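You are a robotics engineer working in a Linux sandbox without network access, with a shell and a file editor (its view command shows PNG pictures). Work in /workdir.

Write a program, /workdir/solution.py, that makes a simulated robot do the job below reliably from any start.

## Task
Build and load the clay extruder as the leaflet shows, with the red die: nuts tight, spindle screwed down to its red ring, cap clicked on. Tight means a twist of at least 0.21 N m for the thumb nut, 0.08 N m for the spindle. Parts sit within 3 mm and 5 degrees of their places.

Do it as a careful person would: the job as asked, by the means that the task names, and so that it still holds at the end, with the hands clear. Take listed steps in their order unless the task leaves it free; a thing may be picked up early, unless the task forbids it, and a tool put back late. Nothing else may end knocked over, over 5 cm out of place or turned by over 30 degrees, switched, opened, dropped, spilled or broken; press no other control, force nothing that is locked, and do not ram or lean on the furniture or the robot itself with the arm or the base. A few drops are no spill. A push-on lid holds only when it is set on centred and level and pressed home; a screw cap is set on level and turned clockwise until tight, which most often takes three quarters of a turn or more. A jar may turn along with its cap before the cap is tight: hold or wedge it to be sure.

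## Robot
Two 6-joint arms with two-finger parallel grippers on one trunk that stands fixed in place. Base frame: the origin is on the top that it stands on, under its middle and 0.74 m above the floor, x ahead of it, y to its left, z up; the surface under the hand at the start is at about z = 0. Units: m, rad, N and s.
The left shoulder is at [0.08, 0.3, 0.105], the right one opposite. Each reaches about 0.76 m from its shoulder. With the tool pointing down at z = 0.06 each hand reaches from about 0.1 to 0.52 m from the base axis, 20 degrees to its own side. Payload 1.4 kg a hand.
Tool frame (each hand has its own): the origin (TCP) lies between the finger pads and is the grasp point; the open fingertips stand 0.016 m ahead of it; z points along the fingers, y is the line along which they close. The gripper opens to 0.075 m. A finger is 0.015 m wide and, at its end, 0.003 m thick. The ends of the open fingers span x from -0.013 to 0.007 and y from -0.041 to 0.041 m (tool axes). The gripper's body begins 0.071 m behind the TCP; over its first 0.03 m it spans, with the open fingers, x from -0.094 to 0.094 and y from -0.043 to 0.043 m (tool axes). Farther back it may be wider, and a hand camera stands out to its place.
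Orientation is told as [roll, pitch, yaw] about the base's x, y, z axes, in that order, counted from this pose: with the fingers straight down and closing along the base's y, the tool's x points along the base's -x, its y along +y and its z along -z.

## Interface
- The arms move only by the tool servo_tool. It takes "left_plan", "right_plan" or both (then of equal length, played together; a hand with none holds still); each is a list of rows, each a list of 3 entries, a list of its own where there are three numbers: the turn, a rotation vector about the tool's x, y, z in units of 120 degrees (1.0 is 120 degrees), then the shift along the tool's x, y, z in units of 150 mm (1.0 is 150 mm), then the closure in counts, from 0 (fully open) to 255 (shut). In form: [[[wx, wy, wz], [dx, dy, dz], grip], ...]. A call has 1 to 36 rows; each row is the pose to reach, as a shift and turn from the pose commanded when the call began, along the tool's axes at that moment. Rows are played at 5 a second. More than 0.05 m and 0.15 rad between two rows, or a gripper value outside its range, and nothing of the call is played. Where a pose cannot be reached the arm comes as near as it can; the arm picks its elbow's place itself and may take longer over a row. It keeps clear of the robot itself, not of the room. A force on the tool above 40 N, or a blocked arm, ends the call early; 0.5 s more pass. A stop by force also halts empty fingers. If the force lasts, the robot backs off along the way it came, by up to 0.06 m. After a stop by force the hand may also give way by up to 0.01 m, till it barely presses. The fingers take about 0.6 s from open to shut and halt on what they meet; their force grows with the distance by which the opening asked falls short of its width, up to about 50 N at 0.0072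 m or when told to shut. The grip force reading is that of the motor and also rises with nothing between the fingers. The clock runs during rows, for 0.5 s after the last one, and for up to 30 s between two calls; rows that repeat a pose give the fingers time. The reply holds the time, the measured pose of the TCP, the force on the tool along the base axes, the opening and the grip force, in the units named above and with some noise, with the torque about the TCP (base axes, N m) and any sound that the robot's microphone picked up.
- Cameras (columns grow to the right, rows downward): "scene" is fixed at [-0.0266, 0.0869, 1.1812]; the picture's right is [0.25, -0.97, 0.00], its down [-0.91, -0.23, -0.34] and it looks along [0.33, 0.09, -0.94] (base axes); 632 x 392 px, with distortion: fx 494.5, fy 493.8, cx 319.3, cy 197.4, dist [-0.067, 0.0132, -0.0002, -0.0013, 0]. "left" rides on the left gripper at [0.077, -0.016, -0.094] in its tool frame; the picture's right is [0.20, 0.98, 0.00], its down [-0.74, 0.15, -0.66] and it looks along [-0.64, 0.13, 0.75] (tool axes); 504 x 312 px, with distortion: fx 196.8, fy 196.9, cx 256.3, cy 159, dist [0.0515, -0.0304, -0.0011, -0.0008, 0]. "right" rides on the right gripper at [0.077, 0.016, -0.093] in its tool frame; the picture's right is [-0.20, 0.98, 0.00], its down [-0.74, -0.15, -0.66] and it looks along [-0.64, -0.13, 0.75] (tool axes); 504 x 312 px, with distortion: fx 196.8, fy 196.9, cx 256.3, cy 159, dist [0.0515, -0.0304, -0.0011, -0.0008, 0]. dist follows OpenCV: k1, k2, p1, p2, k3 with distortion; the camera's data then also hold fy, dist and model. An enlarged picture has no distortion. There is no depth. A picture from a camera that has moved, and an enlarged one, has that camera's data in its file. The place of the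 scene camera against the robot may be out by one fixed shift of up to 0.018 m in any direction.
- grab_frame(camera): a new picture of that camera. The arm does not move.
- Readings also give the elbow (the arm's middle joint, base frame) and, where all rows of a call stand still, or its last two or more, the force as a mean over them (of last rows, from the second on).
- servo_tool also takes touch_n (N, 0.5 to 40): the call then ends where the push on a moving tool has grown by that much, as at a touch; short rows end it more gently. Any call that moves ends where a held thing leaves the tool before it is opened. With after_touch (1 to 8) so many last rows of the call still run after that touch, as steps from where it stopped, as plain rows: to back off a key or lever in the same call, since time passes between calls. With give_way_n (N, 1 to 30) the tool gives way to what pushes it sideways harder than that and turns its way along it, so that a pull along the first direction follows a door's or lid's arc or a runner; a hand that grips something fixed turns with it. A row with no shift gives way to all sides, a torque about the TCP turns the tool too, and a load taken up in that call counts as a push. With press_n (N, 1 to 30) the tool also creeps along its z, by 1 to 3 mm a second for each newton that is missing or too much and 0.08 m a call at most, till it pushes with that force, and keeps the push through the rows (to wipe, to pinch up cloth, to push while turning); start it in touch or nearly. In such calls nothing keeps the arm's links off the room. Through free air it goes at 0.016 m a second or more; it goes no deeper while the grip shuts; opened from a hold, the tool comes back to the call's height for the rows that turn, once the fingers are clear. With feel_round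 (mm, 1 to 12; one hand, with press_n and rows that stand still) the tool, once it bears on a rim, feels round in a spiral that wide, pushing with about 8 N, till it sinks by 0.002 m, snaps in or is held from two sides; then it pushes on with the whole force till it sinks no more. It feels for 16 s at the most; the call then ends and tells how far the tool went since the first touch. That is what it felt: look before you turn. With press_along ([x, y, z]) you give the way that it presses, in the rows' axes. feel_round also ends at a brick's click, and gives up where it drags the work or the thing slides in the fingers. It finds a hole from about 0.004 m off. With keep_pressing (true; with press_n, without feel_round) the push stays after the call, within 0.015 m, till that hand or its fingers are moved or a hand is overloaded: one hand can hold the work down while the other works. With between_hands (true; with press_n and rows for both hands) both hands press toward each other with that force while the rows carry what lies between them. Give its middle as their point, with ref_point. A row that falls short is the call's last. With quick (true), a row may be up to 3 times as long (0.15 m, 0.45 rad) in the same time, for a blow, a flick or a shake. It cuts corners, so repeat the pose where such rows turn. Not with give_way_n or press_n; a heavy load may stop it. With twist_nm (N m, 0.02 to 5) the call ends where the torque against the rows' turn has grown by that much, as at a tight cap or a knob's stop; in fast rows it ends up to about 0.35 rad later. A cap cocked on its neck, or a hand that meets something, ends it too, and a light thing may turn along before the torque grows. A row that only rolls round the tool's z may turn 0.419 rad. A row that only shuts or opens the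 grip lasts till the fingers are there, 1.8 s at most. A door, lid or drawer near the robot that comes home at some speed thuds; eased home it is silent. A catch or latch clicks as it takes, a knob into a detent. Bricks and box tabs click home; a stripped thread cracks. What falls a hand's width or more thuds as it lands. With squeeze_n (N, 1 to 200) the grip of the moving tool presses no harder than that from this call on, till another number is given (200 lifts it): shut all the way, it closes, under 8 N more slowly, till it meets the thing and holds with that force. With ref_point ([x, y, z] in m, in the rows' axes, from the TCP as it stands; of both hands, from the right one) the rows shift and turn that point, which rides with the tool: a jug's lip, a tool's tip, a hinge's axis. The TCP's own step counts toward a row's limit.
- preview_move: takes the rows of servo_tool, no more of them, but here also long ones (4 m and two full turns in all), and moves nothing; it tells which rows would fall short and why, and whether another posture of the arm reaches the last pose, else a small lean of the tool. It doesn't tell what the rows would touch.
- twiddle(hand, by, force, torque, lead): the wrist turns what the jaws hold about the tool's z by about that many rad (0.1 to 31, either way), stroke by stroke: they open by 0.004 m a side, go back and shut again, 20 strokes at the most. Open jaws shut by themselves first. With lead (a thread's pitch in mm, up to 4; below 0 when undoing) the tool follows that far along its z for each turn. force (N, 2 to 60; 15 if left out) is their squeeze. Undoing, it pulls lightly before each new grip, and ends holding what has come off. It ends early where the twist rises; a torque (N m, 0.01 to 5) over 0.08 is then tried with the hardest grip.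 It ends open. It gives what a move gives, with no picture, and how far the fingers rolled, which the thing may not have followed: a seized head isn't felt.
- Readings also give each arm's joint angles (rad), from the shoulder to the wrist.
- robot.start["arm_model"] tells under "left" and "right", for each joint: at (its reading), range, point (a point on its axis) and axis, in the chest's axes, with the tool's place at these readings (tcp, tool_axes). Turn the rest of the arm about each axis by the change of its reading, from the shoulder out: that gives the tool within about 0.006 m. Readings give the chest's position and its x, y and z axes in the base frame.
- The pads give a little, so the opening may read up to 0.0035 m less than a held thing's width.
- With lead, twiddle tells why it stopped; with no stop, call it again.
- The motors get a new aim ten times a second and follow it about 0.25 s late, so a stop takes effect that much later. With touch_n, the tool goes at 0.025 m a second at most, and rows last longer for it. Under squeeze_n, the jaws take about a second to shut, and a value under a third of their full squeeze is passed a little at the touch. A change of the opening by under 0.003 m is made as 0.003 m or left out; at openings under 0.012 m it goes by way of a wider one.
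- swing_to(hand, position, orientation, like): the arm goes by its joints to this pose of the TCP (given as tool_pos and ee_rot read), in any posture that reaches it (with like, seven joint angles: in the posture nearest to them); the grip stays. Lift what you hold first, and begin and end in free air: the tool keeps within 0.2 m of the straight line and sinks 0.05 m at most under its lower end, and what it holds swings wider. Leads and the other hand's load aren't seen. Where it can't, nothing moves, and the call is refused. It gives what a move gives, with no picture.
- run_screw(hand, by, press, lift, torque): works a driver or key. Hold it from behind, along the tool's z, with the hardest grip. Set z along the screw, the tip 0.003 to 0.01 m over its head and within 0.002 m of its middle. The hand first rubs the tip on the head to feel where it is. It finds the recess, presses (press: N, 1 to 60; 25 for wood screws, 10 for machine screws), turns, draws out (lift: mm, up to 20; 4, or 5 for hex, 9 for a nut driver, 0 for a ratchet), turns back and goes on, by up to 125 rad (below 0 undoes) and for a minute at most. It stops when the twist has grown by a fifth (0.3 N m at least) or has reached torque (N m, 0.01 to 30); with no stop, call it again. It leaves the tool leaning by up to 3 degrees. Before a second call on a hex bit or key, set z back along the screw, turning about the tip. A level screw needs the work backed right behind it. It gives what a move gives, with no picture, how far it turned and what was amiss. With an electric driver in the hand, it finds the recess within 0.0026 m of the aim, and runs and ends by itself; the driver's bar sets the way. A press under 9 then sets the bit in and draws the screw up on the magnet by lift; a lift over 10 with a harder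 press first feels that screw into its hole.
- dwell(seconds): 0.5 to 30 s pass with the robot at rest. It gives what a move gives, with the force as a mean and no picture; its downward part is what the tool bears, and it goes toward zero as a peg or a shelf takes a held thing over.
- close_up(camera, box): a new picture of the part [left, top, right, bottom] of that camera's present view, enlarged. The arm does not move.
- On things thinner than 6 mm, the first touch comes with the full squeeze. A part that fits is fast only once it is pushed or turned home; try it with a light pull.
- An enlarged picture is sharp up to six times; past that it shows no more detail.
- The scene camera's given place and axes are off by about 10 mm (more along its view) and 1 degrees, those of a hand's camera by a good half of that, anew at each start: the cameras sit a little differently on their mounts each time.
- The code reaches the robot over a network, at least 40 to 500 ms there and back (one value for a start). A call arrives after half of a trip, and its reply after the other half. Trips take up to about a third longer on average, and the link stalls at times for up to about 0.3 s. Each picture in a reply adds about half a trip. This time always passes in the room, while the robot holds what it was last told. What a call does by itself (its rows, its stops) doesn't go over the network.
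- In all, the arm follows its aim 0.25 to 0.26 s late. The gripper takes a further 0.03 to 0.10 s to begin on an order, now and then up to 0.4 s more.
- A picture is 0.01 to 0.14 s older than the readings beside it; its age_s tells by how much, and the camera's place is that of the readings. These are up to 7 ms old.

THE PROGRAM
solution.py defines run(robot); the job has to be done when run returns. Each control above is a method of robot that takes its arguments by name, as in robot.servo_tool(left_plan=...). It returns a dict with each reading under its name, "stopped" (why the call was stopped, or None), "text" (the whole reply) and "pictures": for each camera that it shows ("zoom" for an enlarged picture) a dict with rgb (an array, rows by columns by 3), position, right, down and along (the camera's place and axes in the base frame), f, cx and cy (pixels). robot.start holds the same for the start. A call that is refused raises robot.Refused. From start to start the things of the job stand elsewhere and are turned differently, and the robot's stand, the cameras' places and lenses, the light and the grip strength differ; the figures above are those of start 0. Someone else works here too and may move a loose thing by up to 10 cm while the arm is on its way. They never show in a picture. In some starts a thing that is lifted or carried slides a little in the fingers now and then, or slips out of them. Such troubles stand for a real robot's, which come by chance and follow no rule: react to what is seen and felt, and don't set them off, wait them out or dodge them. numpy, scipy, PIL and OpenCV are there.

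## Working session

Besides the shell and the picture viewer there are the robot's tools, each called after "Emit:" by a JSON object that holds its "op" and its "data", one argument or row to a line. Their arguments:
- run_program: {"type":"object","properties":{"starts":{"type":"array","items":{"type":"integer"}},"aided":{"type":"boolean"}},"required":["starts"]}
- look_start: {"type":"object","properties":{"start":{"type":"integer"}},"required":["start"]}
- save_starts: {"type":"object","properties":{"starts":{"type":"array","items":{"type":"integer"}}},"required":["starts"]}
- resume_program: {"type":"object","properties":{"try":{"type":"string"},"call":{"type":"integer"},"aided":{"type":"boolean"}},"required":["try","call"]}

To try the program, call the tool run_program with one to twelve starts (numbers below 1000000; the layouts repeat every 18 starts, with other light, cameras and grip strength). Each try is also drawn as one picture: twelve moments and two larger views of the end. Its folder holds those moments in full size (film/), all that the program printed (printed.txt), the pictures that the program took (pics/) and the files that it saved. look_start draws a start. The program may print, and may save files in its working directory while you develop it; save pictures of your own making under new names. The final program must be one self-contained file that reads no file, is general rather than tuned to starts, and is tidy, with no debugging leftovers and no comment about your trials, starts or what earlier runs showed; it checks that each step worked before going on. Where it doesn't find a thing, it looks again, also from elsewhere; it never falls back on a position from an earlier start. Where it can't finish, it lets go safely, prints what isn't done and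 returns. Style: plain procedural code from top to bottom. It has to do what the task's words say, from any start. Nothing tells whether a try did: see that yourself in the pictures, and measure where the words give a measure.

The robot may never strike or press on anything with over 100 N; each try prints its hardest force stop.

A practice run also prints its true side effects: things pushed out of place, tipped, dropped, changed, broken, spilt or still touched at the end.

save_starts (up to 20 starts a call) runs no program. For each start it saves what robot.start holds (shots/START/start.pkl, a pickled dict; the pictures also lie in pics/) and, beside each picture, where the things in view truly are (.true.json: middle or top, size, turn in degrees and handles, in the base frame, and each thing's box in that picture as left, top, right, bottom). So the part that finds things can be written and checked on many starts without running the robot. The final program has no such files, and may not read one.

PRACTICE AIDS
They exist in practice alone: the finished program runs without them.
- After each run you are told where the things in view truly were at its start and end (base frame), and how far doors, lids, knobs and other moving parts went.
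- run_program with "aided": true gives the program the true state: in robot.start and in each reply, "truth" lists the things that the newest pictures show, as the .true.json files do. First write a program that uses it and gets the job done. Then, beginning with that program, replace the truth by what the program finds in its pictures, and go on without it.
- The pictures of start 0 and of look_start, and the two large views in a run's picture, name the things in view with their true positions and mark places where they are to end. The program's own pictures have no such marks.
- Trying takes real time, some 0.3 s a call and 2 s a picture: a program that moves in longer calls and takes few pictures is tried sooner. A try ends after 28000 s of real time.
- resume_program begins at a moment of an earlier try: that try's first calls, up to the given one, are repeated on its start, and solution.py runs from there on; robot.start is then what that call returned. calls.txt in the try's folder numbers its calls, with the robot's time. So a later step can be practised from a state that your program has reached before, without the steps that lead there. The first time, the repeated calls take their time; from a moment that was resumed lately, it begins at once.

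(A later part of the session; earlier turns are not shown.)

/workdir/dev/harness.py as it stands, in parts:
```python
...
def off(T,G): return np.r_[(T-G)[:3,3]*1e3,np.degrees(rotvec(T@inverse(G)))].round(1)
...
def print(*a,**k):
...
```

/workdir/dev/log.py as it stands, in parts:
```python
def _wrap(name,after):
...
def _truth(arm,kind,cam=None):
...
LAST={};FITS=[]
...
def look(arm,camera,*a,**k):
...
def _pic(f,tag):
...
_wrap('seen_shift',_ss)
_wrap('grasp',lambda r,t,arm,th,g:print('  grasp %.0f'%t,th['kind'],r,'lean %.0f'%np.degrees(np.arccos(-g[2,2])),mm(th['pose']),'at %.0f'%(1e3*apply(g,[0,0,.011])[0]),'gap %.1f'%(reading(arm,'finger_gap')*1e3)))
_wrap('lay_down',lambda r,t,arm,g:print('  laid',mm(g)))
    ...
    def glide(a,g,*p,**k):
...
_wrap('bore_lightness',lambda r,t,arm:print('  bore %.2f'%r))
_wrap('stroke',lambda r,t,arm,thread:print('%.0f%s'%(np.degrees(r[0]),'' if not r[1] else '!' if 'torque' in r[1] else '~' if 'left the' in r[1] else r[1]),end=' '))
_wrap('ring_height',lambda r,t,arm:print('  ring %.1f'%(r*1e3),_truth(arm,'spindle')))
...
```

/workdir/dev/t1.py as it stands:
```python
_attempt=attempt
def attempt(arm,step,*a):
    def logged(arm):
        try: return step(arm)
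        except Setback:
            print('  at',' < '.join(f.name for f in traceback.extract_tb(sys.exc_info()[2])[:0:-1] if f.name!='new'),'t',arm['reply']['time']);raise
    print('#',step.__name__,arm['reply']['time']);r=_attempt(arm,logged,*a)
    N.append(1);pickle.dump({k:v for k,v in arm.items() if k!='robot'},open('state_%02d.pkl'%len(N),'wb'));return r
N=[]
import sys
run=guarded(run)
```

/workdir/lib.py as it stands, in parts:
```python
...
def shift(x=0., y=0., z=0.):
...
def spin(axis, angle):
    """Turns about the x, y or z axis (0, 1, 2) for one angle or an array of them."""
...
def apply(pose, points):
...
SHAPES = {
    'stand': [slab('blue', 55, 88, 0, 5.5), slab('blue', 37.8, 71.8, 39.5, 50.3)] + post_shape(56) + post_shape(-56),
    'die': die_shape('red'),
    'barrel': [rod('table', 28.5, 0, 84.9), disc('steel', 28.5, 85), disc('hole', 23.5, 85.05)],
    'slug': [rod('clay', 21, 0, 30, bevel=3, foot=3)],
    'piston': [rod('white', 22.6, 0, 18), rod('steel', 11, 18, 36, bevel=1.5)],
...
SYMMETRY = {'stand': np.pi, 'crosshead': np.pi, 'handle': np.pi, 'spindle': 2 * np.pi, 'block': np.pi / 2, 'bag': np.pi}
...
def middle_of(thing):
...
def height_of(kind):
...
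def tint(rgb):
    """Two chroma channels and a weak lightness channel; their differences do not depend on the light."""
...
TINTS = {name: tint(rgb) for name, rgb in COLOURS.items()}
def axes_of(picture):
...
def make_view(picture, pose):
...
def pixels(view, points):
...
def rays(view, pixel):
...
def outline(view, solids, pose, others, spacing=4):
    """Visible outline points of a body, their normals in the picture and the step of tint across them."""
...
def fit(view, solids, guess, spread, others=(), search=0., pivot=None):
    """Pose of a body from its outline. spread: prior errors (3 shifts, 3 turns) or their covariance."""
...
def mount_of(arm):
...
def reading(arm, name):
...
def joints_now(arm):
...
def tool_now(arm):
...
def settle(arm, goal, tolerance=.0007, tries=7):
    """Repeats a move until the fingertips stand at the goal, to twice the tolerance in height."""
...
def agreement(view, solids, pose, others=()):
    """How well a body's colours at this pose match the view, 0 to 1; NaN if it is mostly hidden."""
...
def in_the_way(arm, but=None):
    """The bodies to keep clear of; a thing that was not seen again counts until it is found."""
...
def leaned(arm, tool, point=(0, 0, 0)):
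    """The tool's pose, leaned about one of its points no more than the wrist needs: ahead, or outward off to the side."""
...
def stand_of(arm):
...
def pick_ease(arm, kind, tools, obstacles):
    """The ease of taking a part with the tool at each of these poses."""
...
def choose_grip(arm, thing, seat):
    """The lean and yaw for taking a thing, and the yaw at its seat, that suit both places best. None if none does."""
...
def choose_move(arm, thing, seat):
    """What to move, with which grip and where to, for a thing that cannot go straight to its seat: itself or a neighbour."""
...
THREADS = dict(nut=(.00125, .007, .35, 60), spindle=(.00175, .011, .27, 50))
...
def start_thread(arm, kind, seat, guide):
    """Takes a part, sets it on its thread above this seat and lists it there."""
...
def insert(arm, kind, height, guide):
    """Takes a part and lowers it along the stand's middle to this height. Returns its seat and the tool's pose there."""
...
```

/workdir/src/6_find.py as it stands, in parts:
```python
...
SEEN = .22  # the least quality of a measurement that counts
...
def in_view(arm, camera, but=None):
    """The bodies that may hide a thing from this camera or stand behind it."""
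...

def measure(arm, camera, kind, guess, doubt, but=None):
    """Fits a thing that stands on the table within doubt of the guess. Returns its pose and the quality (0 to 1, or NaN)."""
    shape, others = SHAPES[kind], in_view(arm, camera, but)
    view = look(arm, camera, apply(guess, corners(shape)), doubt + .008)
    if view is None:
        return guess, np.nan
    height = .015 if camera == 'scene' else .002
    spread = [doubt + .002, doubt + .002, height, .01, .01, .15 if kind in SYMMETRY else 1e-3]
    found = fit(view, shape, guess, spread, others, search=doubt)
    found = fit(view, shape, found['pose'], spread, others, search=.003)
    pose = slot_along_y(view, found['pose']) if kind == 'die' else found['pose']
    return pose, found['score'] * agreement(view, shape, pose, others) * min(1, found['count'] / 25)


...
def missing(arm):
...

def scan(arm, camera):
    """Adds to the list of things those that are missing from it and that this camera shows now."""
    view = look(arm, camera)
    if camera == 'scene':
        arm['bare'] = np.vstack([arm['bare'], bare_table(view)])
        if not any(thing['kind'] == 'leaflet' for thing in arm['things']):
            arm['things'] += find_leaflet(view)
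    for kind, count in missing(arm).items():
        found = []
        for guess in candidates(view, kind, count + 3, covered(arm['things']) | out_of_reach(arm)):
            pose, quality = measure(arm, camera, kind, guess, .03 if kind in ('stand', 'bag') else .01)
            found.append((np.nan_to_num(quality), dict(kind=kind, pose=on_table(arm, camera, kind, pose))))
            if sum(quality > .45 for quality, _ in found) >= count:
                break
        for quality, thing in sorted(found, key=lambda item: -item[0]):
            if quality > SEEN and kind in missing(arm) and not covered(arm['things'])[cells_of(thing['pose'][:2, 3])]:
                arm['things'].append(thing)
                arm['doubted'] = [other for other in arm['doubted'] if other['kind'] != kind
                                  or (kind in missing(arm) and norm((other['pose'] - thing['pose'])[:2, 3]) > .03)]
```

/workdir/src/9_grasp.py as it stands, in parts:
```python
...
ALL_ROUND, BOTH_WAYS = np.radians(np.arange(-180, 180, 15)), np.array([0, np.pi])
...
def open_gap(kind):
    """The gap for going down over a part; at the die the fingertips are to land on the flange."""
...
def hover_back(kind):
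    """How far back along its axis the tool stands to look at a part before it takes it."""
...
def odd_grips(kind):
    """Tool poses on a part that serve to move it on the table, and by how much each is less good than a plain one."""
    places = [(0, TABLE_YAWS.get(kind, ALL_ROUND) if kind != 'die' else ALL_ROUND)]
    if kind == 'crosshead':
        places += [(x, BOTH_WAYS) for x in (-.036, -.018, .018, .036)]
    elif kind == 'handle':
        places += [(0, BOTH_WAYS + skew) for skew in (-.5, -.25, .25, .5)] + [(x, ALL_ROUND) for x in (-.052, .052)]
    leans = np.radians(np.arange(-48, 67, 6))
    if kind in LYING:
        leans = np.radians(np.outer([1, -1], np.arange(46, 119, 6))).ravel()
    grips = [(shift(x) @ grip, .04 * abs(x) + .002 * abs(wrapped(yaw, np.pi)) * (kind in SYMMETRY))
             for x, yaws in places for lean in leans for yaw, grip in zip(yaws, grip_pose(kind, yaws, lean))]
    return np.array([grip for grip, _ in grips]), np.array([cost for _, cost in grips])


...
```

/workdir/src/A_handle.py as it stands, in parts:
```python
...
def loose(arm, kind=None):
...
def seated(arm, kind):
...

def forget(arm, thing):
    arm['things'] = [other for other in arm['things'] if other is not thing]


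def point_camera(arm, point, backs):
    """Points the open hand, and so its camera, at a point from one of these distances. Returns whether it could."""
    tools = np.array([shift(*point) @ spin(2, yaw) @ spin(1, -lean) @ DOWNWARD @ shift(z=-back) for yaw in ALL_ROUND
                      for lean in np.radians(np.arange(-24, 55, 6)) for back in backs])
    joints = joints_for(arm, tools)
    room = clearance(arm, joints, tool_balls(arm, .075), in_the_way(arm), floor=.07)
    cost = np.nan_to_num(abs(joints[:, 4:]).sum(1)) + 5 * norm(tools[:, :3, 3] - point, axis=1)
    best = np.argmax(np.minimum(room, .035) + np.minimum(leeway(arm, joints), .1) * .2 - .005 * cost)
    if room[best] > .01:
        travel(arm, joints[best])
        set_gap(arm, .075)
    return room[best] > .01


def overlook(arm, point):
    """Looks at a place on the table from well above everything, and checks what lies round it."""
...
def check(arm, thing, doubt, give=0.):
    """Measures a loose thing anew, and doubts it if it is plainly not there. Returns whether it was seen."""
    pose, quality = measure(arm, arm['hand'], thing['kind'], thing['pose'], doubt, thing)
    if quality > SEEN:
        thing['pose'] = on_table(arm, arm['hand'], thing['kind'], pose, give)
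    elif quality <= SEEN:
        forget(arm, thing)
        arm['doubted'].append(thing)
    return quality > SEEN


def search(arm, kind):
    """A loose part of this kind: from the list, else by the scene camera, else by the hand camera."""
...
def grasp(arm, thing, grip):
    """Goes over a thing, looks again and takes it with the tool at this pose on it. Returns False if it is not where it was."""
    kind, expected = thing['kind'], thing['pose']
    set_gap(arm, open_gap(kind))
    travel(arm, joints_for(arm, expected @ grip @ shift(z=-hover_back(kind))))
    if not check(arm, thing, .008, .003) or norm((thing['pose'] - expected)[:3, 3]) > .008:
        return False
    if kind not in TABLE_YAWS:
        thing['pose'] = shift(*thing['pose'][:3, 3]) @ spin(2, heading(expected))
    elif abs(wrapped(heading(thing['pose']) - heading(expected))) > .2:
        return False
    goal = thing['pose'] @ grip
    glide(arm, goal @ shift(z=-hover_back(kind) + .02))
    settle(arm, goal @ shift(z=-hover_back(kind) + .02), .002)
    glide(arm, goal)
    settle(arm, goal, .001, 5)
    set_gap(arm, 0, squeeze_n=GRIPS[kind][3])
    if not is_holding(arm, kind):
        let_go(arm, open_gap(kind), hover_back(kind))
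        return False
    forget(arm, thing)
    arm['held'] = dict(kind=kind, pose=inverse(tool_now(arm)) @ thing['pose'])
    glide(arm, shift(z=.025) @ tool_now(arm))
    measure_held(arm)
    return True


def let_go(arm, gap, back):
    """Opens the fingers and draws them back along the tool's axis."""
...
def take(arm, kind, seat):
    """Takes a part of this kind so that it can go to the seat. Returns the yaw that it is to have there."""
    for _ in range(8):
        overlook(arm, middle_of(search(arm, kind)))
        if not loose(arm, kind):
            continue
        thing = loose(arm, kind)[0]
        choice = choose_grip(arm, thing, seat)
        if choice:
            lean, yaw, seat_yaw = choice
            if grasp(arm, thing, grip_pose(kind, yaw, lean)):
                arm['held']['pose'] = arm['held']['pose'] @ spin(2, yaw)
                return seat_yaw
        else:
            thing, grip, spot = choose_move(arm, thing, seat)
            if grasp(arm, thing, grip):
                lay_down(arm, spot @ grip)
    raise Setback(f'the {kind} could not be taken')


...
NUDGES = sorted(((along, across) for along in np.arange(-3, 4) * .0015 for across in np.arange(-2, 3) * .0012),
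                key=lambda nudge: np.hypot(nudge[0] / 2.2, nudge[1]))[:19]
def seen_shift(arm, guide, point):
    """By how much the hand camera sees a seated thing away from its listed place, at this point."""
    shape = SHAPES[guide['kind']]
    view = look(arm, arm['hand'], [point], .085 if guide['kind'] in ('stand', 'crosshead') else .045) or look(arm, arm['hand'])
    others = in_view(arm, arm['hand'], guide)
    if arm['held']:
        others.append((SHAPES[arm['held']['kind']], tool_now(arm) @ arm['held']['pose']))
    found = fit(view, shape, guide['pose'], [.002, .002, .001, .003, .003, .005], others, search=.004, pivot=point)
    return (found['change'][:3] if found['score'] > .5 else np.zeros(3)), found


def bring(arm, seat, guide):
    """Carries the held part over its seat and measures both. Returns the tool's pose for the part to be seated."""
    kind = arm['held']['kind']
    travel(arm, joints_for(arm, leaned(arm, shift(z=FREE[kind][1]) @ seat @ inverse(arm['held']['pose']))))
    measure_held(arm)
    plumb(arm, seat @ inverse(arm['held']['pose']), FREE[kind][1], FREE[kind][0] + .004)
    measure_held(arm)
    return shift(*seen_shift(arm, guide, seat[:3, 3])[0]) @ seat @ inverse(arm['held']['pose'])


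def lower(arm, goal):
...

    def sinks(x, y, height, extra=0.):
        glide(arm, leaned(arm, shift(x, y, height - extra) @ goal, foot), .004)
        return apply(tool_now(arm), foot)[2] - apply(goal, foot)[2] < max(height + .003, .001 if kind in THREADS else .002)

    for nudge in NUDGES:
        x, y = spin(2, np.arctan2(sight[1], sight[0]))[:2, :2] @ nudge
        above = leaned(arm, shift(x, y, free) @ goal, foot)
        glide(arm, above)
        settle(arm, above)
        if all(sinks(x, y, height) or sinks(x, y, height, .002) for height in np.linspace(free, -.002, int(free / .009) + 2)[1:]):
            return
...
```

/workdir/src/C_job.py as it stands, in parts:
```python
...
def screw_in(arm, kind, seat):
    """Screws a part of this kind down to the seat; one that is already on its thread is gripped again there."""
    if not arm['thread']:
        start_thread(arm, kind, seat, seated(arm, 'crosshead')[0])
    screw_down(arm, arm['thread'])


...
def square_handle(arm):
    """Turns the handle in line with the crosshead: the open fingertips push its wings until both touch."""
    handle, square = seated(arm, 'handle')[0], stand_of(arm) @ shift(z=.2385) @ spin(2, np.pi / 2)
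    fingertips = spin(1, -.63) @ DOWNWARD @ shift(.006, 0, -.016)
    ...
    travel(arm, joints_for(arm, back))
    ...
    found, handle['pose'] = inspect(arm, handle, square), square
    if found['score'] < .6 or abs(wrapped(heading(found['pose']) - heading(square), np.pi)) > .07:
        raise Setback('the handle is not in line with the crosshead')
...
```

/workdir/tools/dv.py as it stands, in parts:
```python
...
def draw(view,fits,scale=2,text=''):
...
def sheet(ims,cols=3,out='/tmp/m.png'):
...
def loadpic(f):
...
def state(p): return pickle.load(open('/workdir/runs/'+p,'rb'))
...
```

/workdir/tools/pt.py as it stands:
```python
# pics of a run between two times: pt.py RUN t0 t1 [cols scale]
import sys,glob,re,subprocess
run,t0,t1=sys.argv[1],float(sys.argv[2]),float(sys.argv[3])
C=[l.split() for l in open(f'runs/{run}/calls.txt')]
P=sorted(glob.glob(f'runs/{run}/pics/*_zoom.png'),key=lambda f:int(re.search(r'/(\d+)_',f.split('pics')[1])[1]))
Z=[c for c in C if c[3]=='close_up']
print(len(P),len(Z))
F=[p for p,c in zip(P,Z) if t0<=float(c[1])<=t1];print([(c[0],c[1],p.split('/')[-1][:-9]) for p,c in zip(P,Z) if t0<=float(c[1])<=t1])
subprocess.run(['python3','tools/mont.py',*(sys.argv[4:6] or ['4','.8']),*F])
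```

View /tmp/m.png

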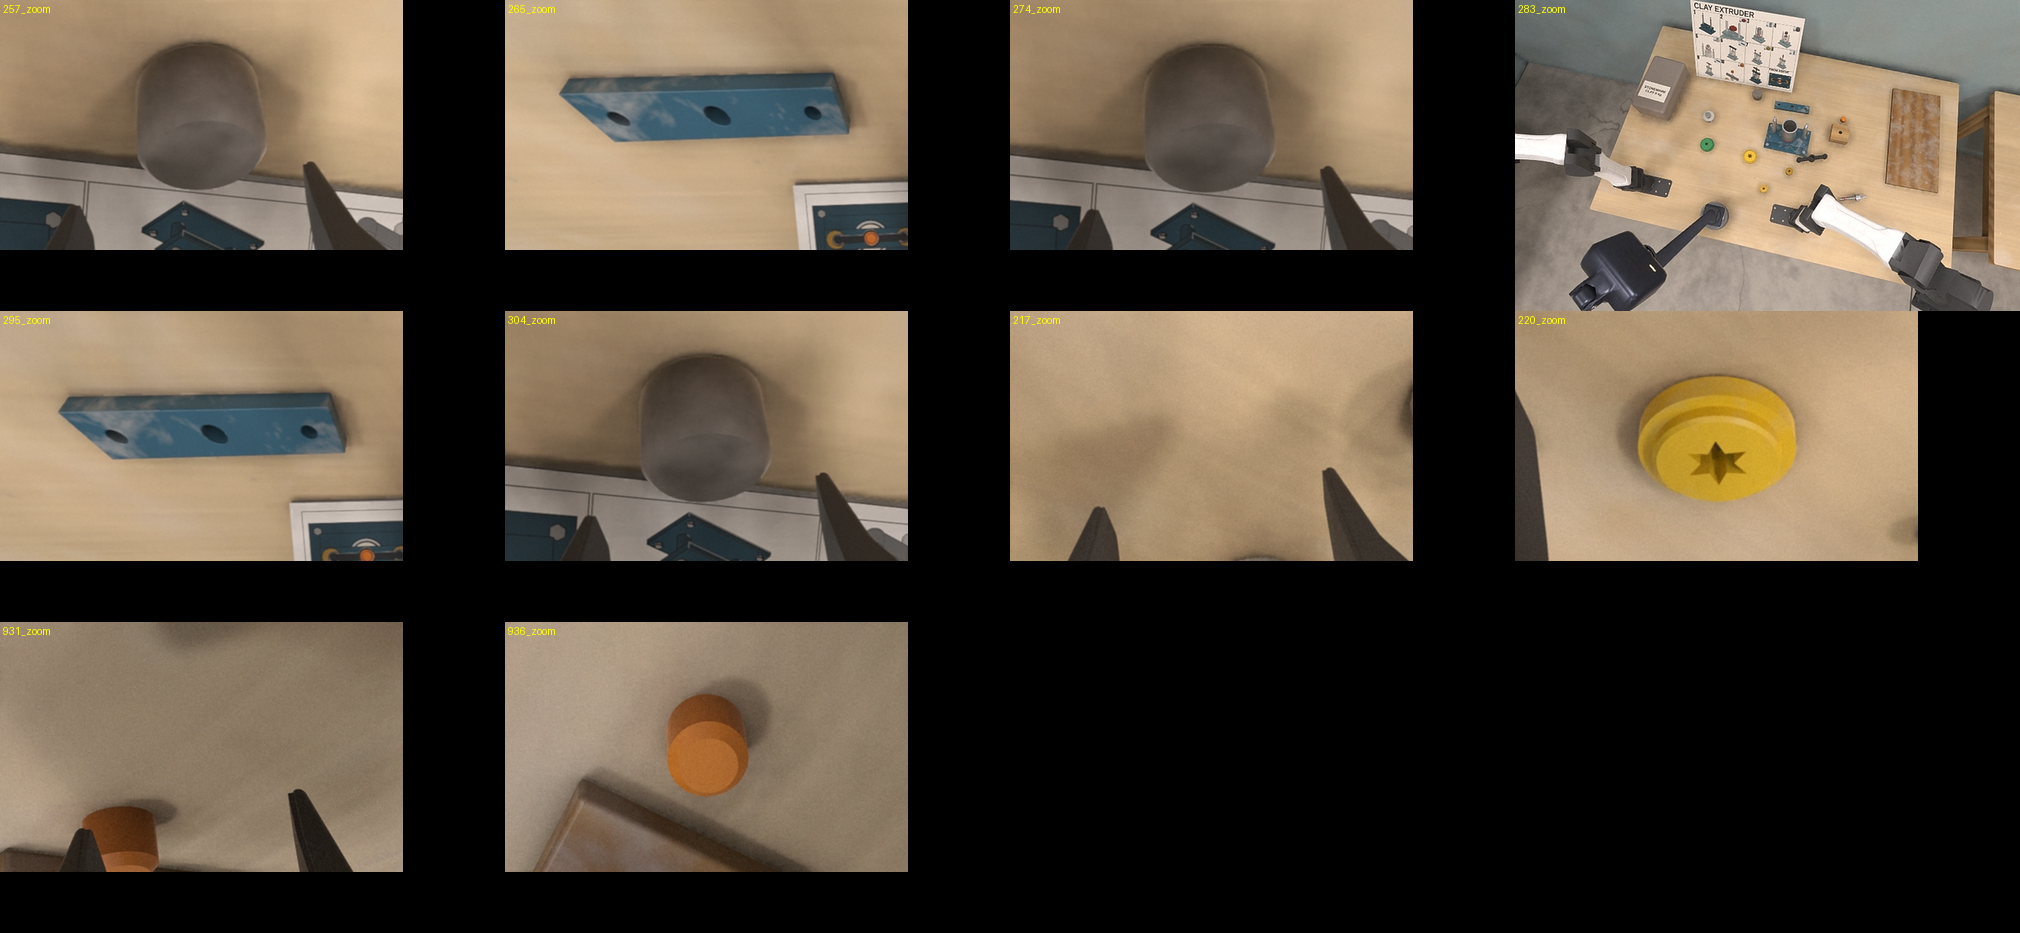

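```bash
cd /workdir && cat > /tmp/q.py <<'E'
import sys;sys.path.insert(0,'/workdir/tools')
from dv import *
ims=[]
for f,kind,xy,yaw,px in (('047_start5/pics/257','slug',None,0,(250,150)),('047_start5/pics/274','slug',None,0,(250,150)),('047_start5/pics/248','slug',None,0,(245,140)),('047_start12/pics/935','handle',None,0,(245,158))):
    p=loadpic(f'/workdir/runs/{f}_zoom.png');v=make_view(p,axes_of(p))
    r=rays(v,px);h=height_of(kind)/2;e=v['pose'][:3,3];c=e+r*(h-e[2])/r[2]
    g=shift(c[0],c[1],0)@spin(2,yaw);sh=SHAPES[kind]
    sp=[.01,.01,.006,.01,.01,.15 if kind in SYMMETRY else 1e-3]
    F=fit(v,sh,g,sp,search=.008);F=fit(v,sh,F['pose'],sp,search=.003);L=fit(dict(v,lenient=.6),sh,F['pose'],sp)
    flat=pixels(v,apply(F['pose'],[0,0,h]));own=v['smooth'][int(flat[1]),int(flat[0])];tb=v['smooth'][20,250]
    print(f,F['score'],F['count'],L['score'],agreement(v,sh,F['pose']),own,tb,tint(own)-tint(tb),TINTS[sh[0]['colour']]-TINTS['table'])
    ims.append(draw(v,[F],1))
sheet(ims,4)
E
python3 /tmp/q.py
```

```text
047_start5/pics/257 0.18181818181818182 28 0.5138888888888888 0.6332744400386291 [102.7   92.15  84.18] [176.94 150.02 117.25] [-0.06  0.15 -0.13] [-0.06  0.16 -0.09]
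047_start5/pics/274 0.17834394904458598 28 0.5 0.6298708130081481 [93.34 83.06 75.26] [160.42 135.56 105.57] [-0.05  0.14 -0.13] [-0.06  0.16 -0.09]
047_start5/pics/248 0.3671875 47 0.5692307692307692 0.7604376751990338 [105.62  96.11  88.75] [172.27 145.15 113.02] [-0.08  0.16 -0.11] [-0.06  0.16 -0.09]
047_start12/pics/935 0.3488372093023256 75 0.36771300448430494 0.3852906382079954 [39.63 32.6  25.32] [178.72 151.91 115.77] [-0.    0.06 -0.39] [-0.13  0.23 -0.27]
```

View /tmp/m.png

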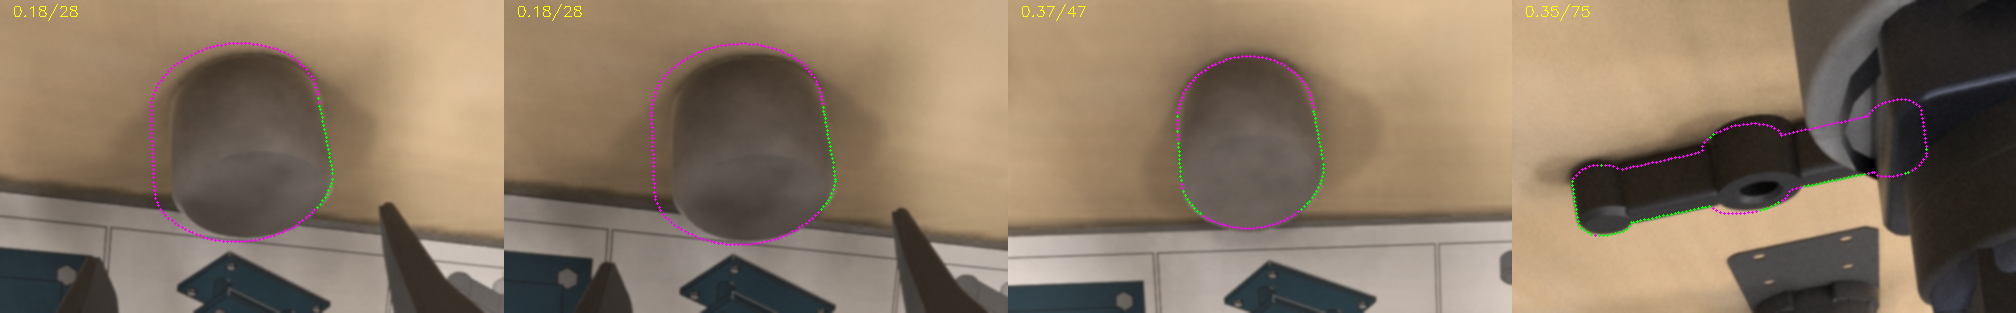

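```bash
cd /workdir
python3 - <<'E'
import sys;sys.path.insert(0,'tools');from sub import sub
# lenient check of listed things
sub('src/6_find.py',"""    found = fit(view, shape, found['pose'], spread, others, search=.003)
    pose = slot""","""    found = fit(view, shape, found['pose'], spread, others, search=.003)
    if listed:
        found = fit(dict(view, lenient=.6), shape, found['pose'], spread, others)
    pose = slot""")
sub('src/6_find.py',"def measure(arm, camera, kind, guess, doubt, but=None):","def measure(arm, camera, kind, guess, doubt, listed=None):")
sub('src/6_find.py',"shape, others = SHAPES[kind], in_view(arm, camera, but)","shape, others = SHAPES[kind], in_view(arm, camera, listed)")
sub('src/6_find.py',"""                arm['things'].append(thing)
                arm['doubted'] = [other for other in arm['doubted'] if other['kind'] != kind
                                  or (kind in missing(arm) and norm((other['pose'] - thing['pose'])[:2, 3]) > .03)]""",
"""                list_found(arm, thing)""")
sub('src/6_find.py',"""def scan(arm, camera):""","""def list_found(arm, thing):
    \"\"\"Lists a thing in place of a doubted one. If it lies where that was missed, it is only hard to see there.\"\"\"
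    arm['things'].append(thing)
    away = [norm((other['pose'] - thing['pose'])[:2, 3]) if other['kind'] == thing['kind'] else np.inf for other in arm['doubted']]
    thing['faint'] = min(away, default=np.inf) < .012
    arm['doubted'] = [other for other, distance in zip(arm['doubted'], away)
                      if np.isinf(distance) or (thing['kind'] in missing(arm) and distance > .03)]


def scan(arm, camera):""")
sub('src/A_handle.py',"""def point_camera(""","""def doubt_place(arm, thing):
    if any(other is thing for other in arm['things']):
        forget(arm, thing)
        arm['doubted'].append(thing)


def point_camera(""")
sub('src/A_handle.py',"""    cost = np.nan_to_num(abs(joints[:, 4:]).sum(1)) + 5 * norm(tools[:, :3, 3] - point, axis=1)
""","""    sights = (tools @ mount_of(arm))[:, :3, 3] - point
    slant = np.arccos(sights[:, 2] / norm(sights, axis=1))
    cost = np.nan_to_num(abs(joints[:, 4:]).sum(1)) + 5 * norm(sights, axis=1) + 5 * np.maximum(slant - .8, 0)
    cost += arm['dice'].uniform(0, 1, len(cost))
""")
sub('src/A_handle.py',"""    \"\"\"Measures a loose thing anew, and doubts it if it is plainly not there. Returns whether it was seen.\"\"\"""",
"""    \"\"\"Measures a loose thing anew, and doubts it if it is plainly not there. Returns whether its place can be relied on.\"\"\"""")
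sub('src/A_handle.py',"""    elif quality <= SEEN:
        forget(arm, thing)
        arm['doubted'].append(thing)
    return quality > SEEN""","""    elif thing.get('faint') and not quality < SEEN / 5:
        return True
    elif quality <= SEEN:
        doubt_place(arm, thing)
    return quality > SEEN""")
sub('src/A_handle.py',"""    if not check(arm, thing, .008, .003) or norm((thing['pose'] - expected)[:3, 3]) > .008:
        return False
""","""    if not check(arm, thing, .008, .003):
        doubt_place(arm, thing)
        return False
    if norm((thing['pose'] - expected)[:3, 3]) > .008:
        return False
""")
sub('src/A_handle.py',"""        let_go(arm, open_gap(kind), hover_back(kind))
        return False
    forget""","""        arm['barred'] = arm['barred'][-2:] + [joints_now(arm)]
        let_go(arm, open_gap(kind), hover_back(kind))
        doubt_place(arm, thing)
        return False
    forget""")
sub('src/A_handle.py',"""        overlook(arm, middle_of(search(arm, kind)))
        if not loose(arm, kind):
            continue
        thing = loose(arm, kind)[0]
""","""        thing = search(arm, kind)
        overlook(arm, middle_of(thing))
        if not any(other is thing for other in arm['things']):
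            continue
""")
sub('src/9_grasp.py',"""        places += [(0, BOTH_WAYS + skew) for skew in (-.5, -.25, .25, .5)] + [(x, ALL_ROUND) for x in (-.052, .052)]""",
"""        places += [(0, BOTH_WAYS + skew) for skew in (-.5, -.25, .25, .5)]
        places += [(x, BOTH_WAYS + skew) for x in (-.052, .052) for skew in (-.35, 0, .35)]""")
# guide
sub('src/A_handle.py',"""    return (found['change'][:3] if found['score'] > .5 else np.zeros(3)), found""",
"""    return np.clip(found['change'][:3], -.002, .002) if found['score'] > .5 else np.zeros(3), found""")
sub('src/A_handle.py',"""    \"\"\"Carries the held part over its seat and measures both. Returns the tool's pose for the part to be seated.\"\"\"""",
"""    \"\"\"Carries the held part over its seat and measures it, and the guide if any. Returns the tool's pose that seats it.\"\"\"""")
sub('src/A_handle.py',"""    return shift(*seen_shift(arm, guide, seat[:3, 3])[0]) @ seat @ inverse(arm['held']['pose'])""",
"""    correction = seen_shift(arm, guide, seat[:3, 3])[0] if guide else np.zeros(3)
    return shift(*correction) @ seat @ inverse(arm['held']['pose'])""")
sub('src/A_handle.py',"""    def sinks(x, y, height, extra=0.):
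        glide(arm, leaned(arm, shift(x, y, height - extra) @ goal, foot), .004)
        return apply(tool_now(arm), foot)[2] - apply(goal, foot)[2] < max(height + .003, .001 if kind in THREADS else .002)

    for nudge in NUDGES:
        x, y = spin(2, np.arctan2(sight[1], sight[0]))[:2, :2] @ nudge
        above = leaned(arm, shift(x, y, free) @ goal, foot)
        glide(arm, above)
        settle(arm, above)
""","""    def height_now():
        return apply(tool_now(arm), foot)[2] - apply(goal, foot)[2]

    def sinks(x, y, height, extra=0.):
        glide(arm, leaned(arm, shift(x, y, height - extra) @ goal, foot), .004)
        return height_now() < max(height + .003, .001 if kind in THREADS else .002)

    for along, across in NUDGES:
        x, y = spin(2, np.arctan2(sight[1], sight[0]))[:2, :2] @ [along + .0012 * (kind in THREADS), across]
        above = leaned(arm, shift(x, y, free) @ goal, foot)
        glide(arm, above)
        settle(arm, above)
        if kind in THREADS and height_now() < free / 2:
            return  # the thread has caught it
""")
sub('src/C_job.py',"""        start_thread(arm, kind, seat, seated(arm, 'crosshead')[0])""","""        start_thread(arm, kind, seat, seated(arm, 'crosshead')[0] if kind == 'spindle' else None)""")
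sub('src/C_job.py',"if found['score'] < .6 or abs(","if found['score'] < .5 or abs(")
# dev logging
sub('dev/log.py',"""_wrap('stroke',lambda r,t,arm,thread:print('%.0f%s'%(np.degrees(r[0]),'' if not r[1] else '!' if 'torque' in r[1] else '~' if 'left the' in r[1] else r[1]),end=' '))""",
"""def _st(r,t,arm,thread):
    print('%.0f%s'%(np.degrees(r[0]),'' if not r[1] else '!' if 'torque' in r[1] else '~' if 'left the' in r[1] else r[1]),end=' ')
    if 'truth' in arm['robot'].start:
        tq=reading(arm,'torque');look(arm,arm['hand'])
        T=sorted(_truth(arm,thread['kind']),key=lambda x:norm(np.array(x[0])-thread['pose'][:3,3]))[:1]
        with open('strokes.txt','a') as f: builtins.print(thread['kind'],'%.0f'%np.degrees(r[0]),(r[1] or '')[-90:].replace(' ','_') or '-',tq[2],*(T[0] if T else ['none']),file=f)
_wrap('stroke',_st)
_measure=measure
def measure(arm,camera,kind,guess,doubt,listed=None):
    r=_measure(arm,camera,kind,guess,doubt,listed)
    if listed:
        with open('checks.txt','a') as f: builtins.print('%.0f'%arm['reply']['time'],kind.replace(' ','_'),doubt,'%.2f'%r[1],*off(r[0],guess)[:3],file=f)
        if r[1]<.3 and LAST.get('view'):
            p,n,_=outline(LAST['view'],SHAPES[kind],r[0],[]);_pic(dict(pose=r[0],points=p,good=np.ones(len(p))),'check_%s_%02d'%(kind[:5],100*r[1]))
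    return r""")
sub('dev/log.py',"'at %.0f'%(1e3*apply(g,[0,0,.011])[0])","'at %.0f yaw %.0f'%(1e3*apply(g,[0,0,.011])[0],np.degrees(np.arctan2(-g[0,1],g[1,1]))),'FAINT'*bool(th.get('faint'))")
E
python3 tools/build.py lib; cat tools/mc.py | head -60
```

```text
"""mc.py a b : pick planning on synthetic layouts"""
import sys;sys.path.insert(0,'tools')
from fake import *
import lib
GROUP=dict(die='L',barrel='L',slug='L',piston='L',crosshead='R',nut='R',spindle='R',cap='R',handle='H')
POOL={'L':[],'R':[],'H':[]};TR=[truth(s) for s in range(18)]
for T in TR:
    for k,p in T:
        if k in GROUP: POOL[GROUP[k]].append(middle_of(dict(kind=k,pose=p))[:2]-[0,T[0][1][1,3]])
def layout(seed):
    r=np.random.default_rng(seed);arm=fake(seed%18);y0=stand_of(arm)[1,3]
    arm['things']=[t for t in arm['things'] if t['kind'] not in GROUP]
    arm['errors']['offset']=r.normal(0,[0,.008,.01,.045,.025,.025]);arm['errors']['base'][2]=r.normal(0,.003)
    for k in ('crosshead','spindle','handle','barrel','die','piston','slug','slug','nut','nut','cap'):
        while True:
            xy=POOL[GROUP[k]][r.integers(len(POOL[GROUP[k]]))]+[0,y0]+r.normal(0,.02,2)
            p=shift(*xy)@spin(2,r.uniform(-np.pi,np.pi))@LYING.get(k,np.eye(4));pts=apply(p,corners(SHAPES[k]))*[1,1,0]+[0,0,.004]
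            pts=np.vstack([pts,pts.mean(0)+(pts-pts.mean(0))*.5,pts.mean(0)[None]])
            if not(.1<xy[0]<.53 and abs(xy[1]-y0)<.38): continue
            if min(distance_to(*b,pts).min() for b in bodies(arm['things']))<.004: continue
            if min(distance_to(FOOT,shift(.06,y,.105),pts).min() for y in(.3,-.3))<.02 or distance_to(MAST,np.eye(4),pts).min()<.03: continue
            arm['things'].append(dict(kind=k,pose=p));break
    g=GRID[::8,::8].reshape(-1,2);g=np.c_[g,0*g[:,0]][(g[:,0]>.05)&(g[:,0]<.55)&(abs(g[:,1]-y0)<.42)]
    arm['bare']=g[np.min([distance_to(*b,g+[0,0,.004]) for b in bodies(arm['things'])+[(FOOT,arm['foot']),(MAST,np.eye(4))]],0)>.03]
    return arm
SEQ=[('die',.052),('barrel',.062),('slug',.134),('slug',.134),('piston',.128),('crosshead',.19),('nut',.189),('nut',.189),('spindle',.1775),('handle',.2385),('cap',.258)]
def seat_of(arm,kind,z):
    seat=stand_of(arm)@shift(0,{0:POST,1:-POST}[len(seated(arm,'nut'))] if kind=='nut' else 0,z)
    return seat@spin(1,-.22)@spin(2,np.pi/2) if kind=='crosshead' else seat
def put(arm,kind,seat):
    list_seated(arm,kind,stand_of(arm)@shift(z=.167)@spin(2,np.pi/2) if kind=='crosshead' else seat@shift(z=-.06 if kind=='slug' else -.008 if kind=='nut' else -.012 if kind=='spindle' else 0)@spin(2,np.pi/2 if kind=='handle' else 0))
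if __name__=='__main__':
  for n in range(*map(int,sys.argv[1:3])):
    arm=layout(n);out=[]
    for kind,z in SEQ:
        seat=seat_of(arm,kind,z);th=loose(arm,kind)[0];c=choose_grip(arm,th,seat);w='%s(%.0f %.0f r%.0f)'%(kind,*(middle_of(th)-stand_of(arm)[:3,3]*[0,1,0])[:2]*1e3,1e3*norm((middle_of(th)-arm['foot'][:3,3])[:2]))
        for k in range(5):
            if c: break
            try:
                o,grip,spot=choose_move(arm,th,seat);t=pick_ease(arm,o['kind'],(o['pose']@grip)[None],in_the_way(arm,o))[0];t2=pick_ease(arm,o['kind'],(spot@grip)[None],in_the_way(arm,o))[0]
                if min(t,t2)<.003: out.append('tight %s %.0f %.0f'%(w,t*1e3,t2*1e3))
                if o is not th: out.append('aside %s for %s'%(o['kind'],w))
                elif k: out.append('again '+w)
                o['pose']=spot;c=choose_grip(arm,th,seat)
            except Setback as e: out.append('FAIL '+w);break
        else: out.append('LOOP '+w)
        forget(arm,th);put(arm,kind,seat)
    print(n,'%.2f'%stand_of(arm)[1,3],' | '.join(out),flush=True)
```

```bash
cd /workdir && python3 - <<'E'
import sys;sys.path.insert(0,'tools');from sub import sub
sub('src/A_handle.py',"""def forget(arm, thing):""","""def is_listed(arm, thing):
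    return any(other is thing for other in arm['things'])


def forget(arm, thing):""")
sub('src/A_handle.py',"""    if any(other is thing for other in arm['things']):
        forget""","""    if is_listed(arm, thing):
        forget""")
sub('src/A_handle.py',"if not any(other is thing for other in arm['things']):","if not is_listed(arm, thing):")
E
python3 tools/build.py lib; python3 tools/build.py dev/harness.py dev/log.py dev/t1.py; python3 - <<'E'
import sys;sys.path.insert(0,'/workdir/tools')
from fake import *
arm=state('047_start3/state_10.pkl');th=loose(arm,'handle')[0];seat=stand_of(arm)@shift(z=.2385)
print(choose_grip(arm,th,seat));o,g,s=choose_move(arm,th,seat);print(o['kind'],g,s[:3,3],pick_ease(arm,'handle',(th['pose']@g)[None],in_the_way(arm,th)))
E
(python3 tools/mc.py 0 60 > /tmp/mc.txt 2>&1 &)
```

```text
None
handle [[-0.65  0.48  0.59 -0.01]
 [ 0.36  0.88 -0.32  0.  ]
 [-0.67  0.   -0.74  0.02]
 [ 0.    0.    0.    1.  ]] [ 0.18 -0.71  0.  ] [0.]
```

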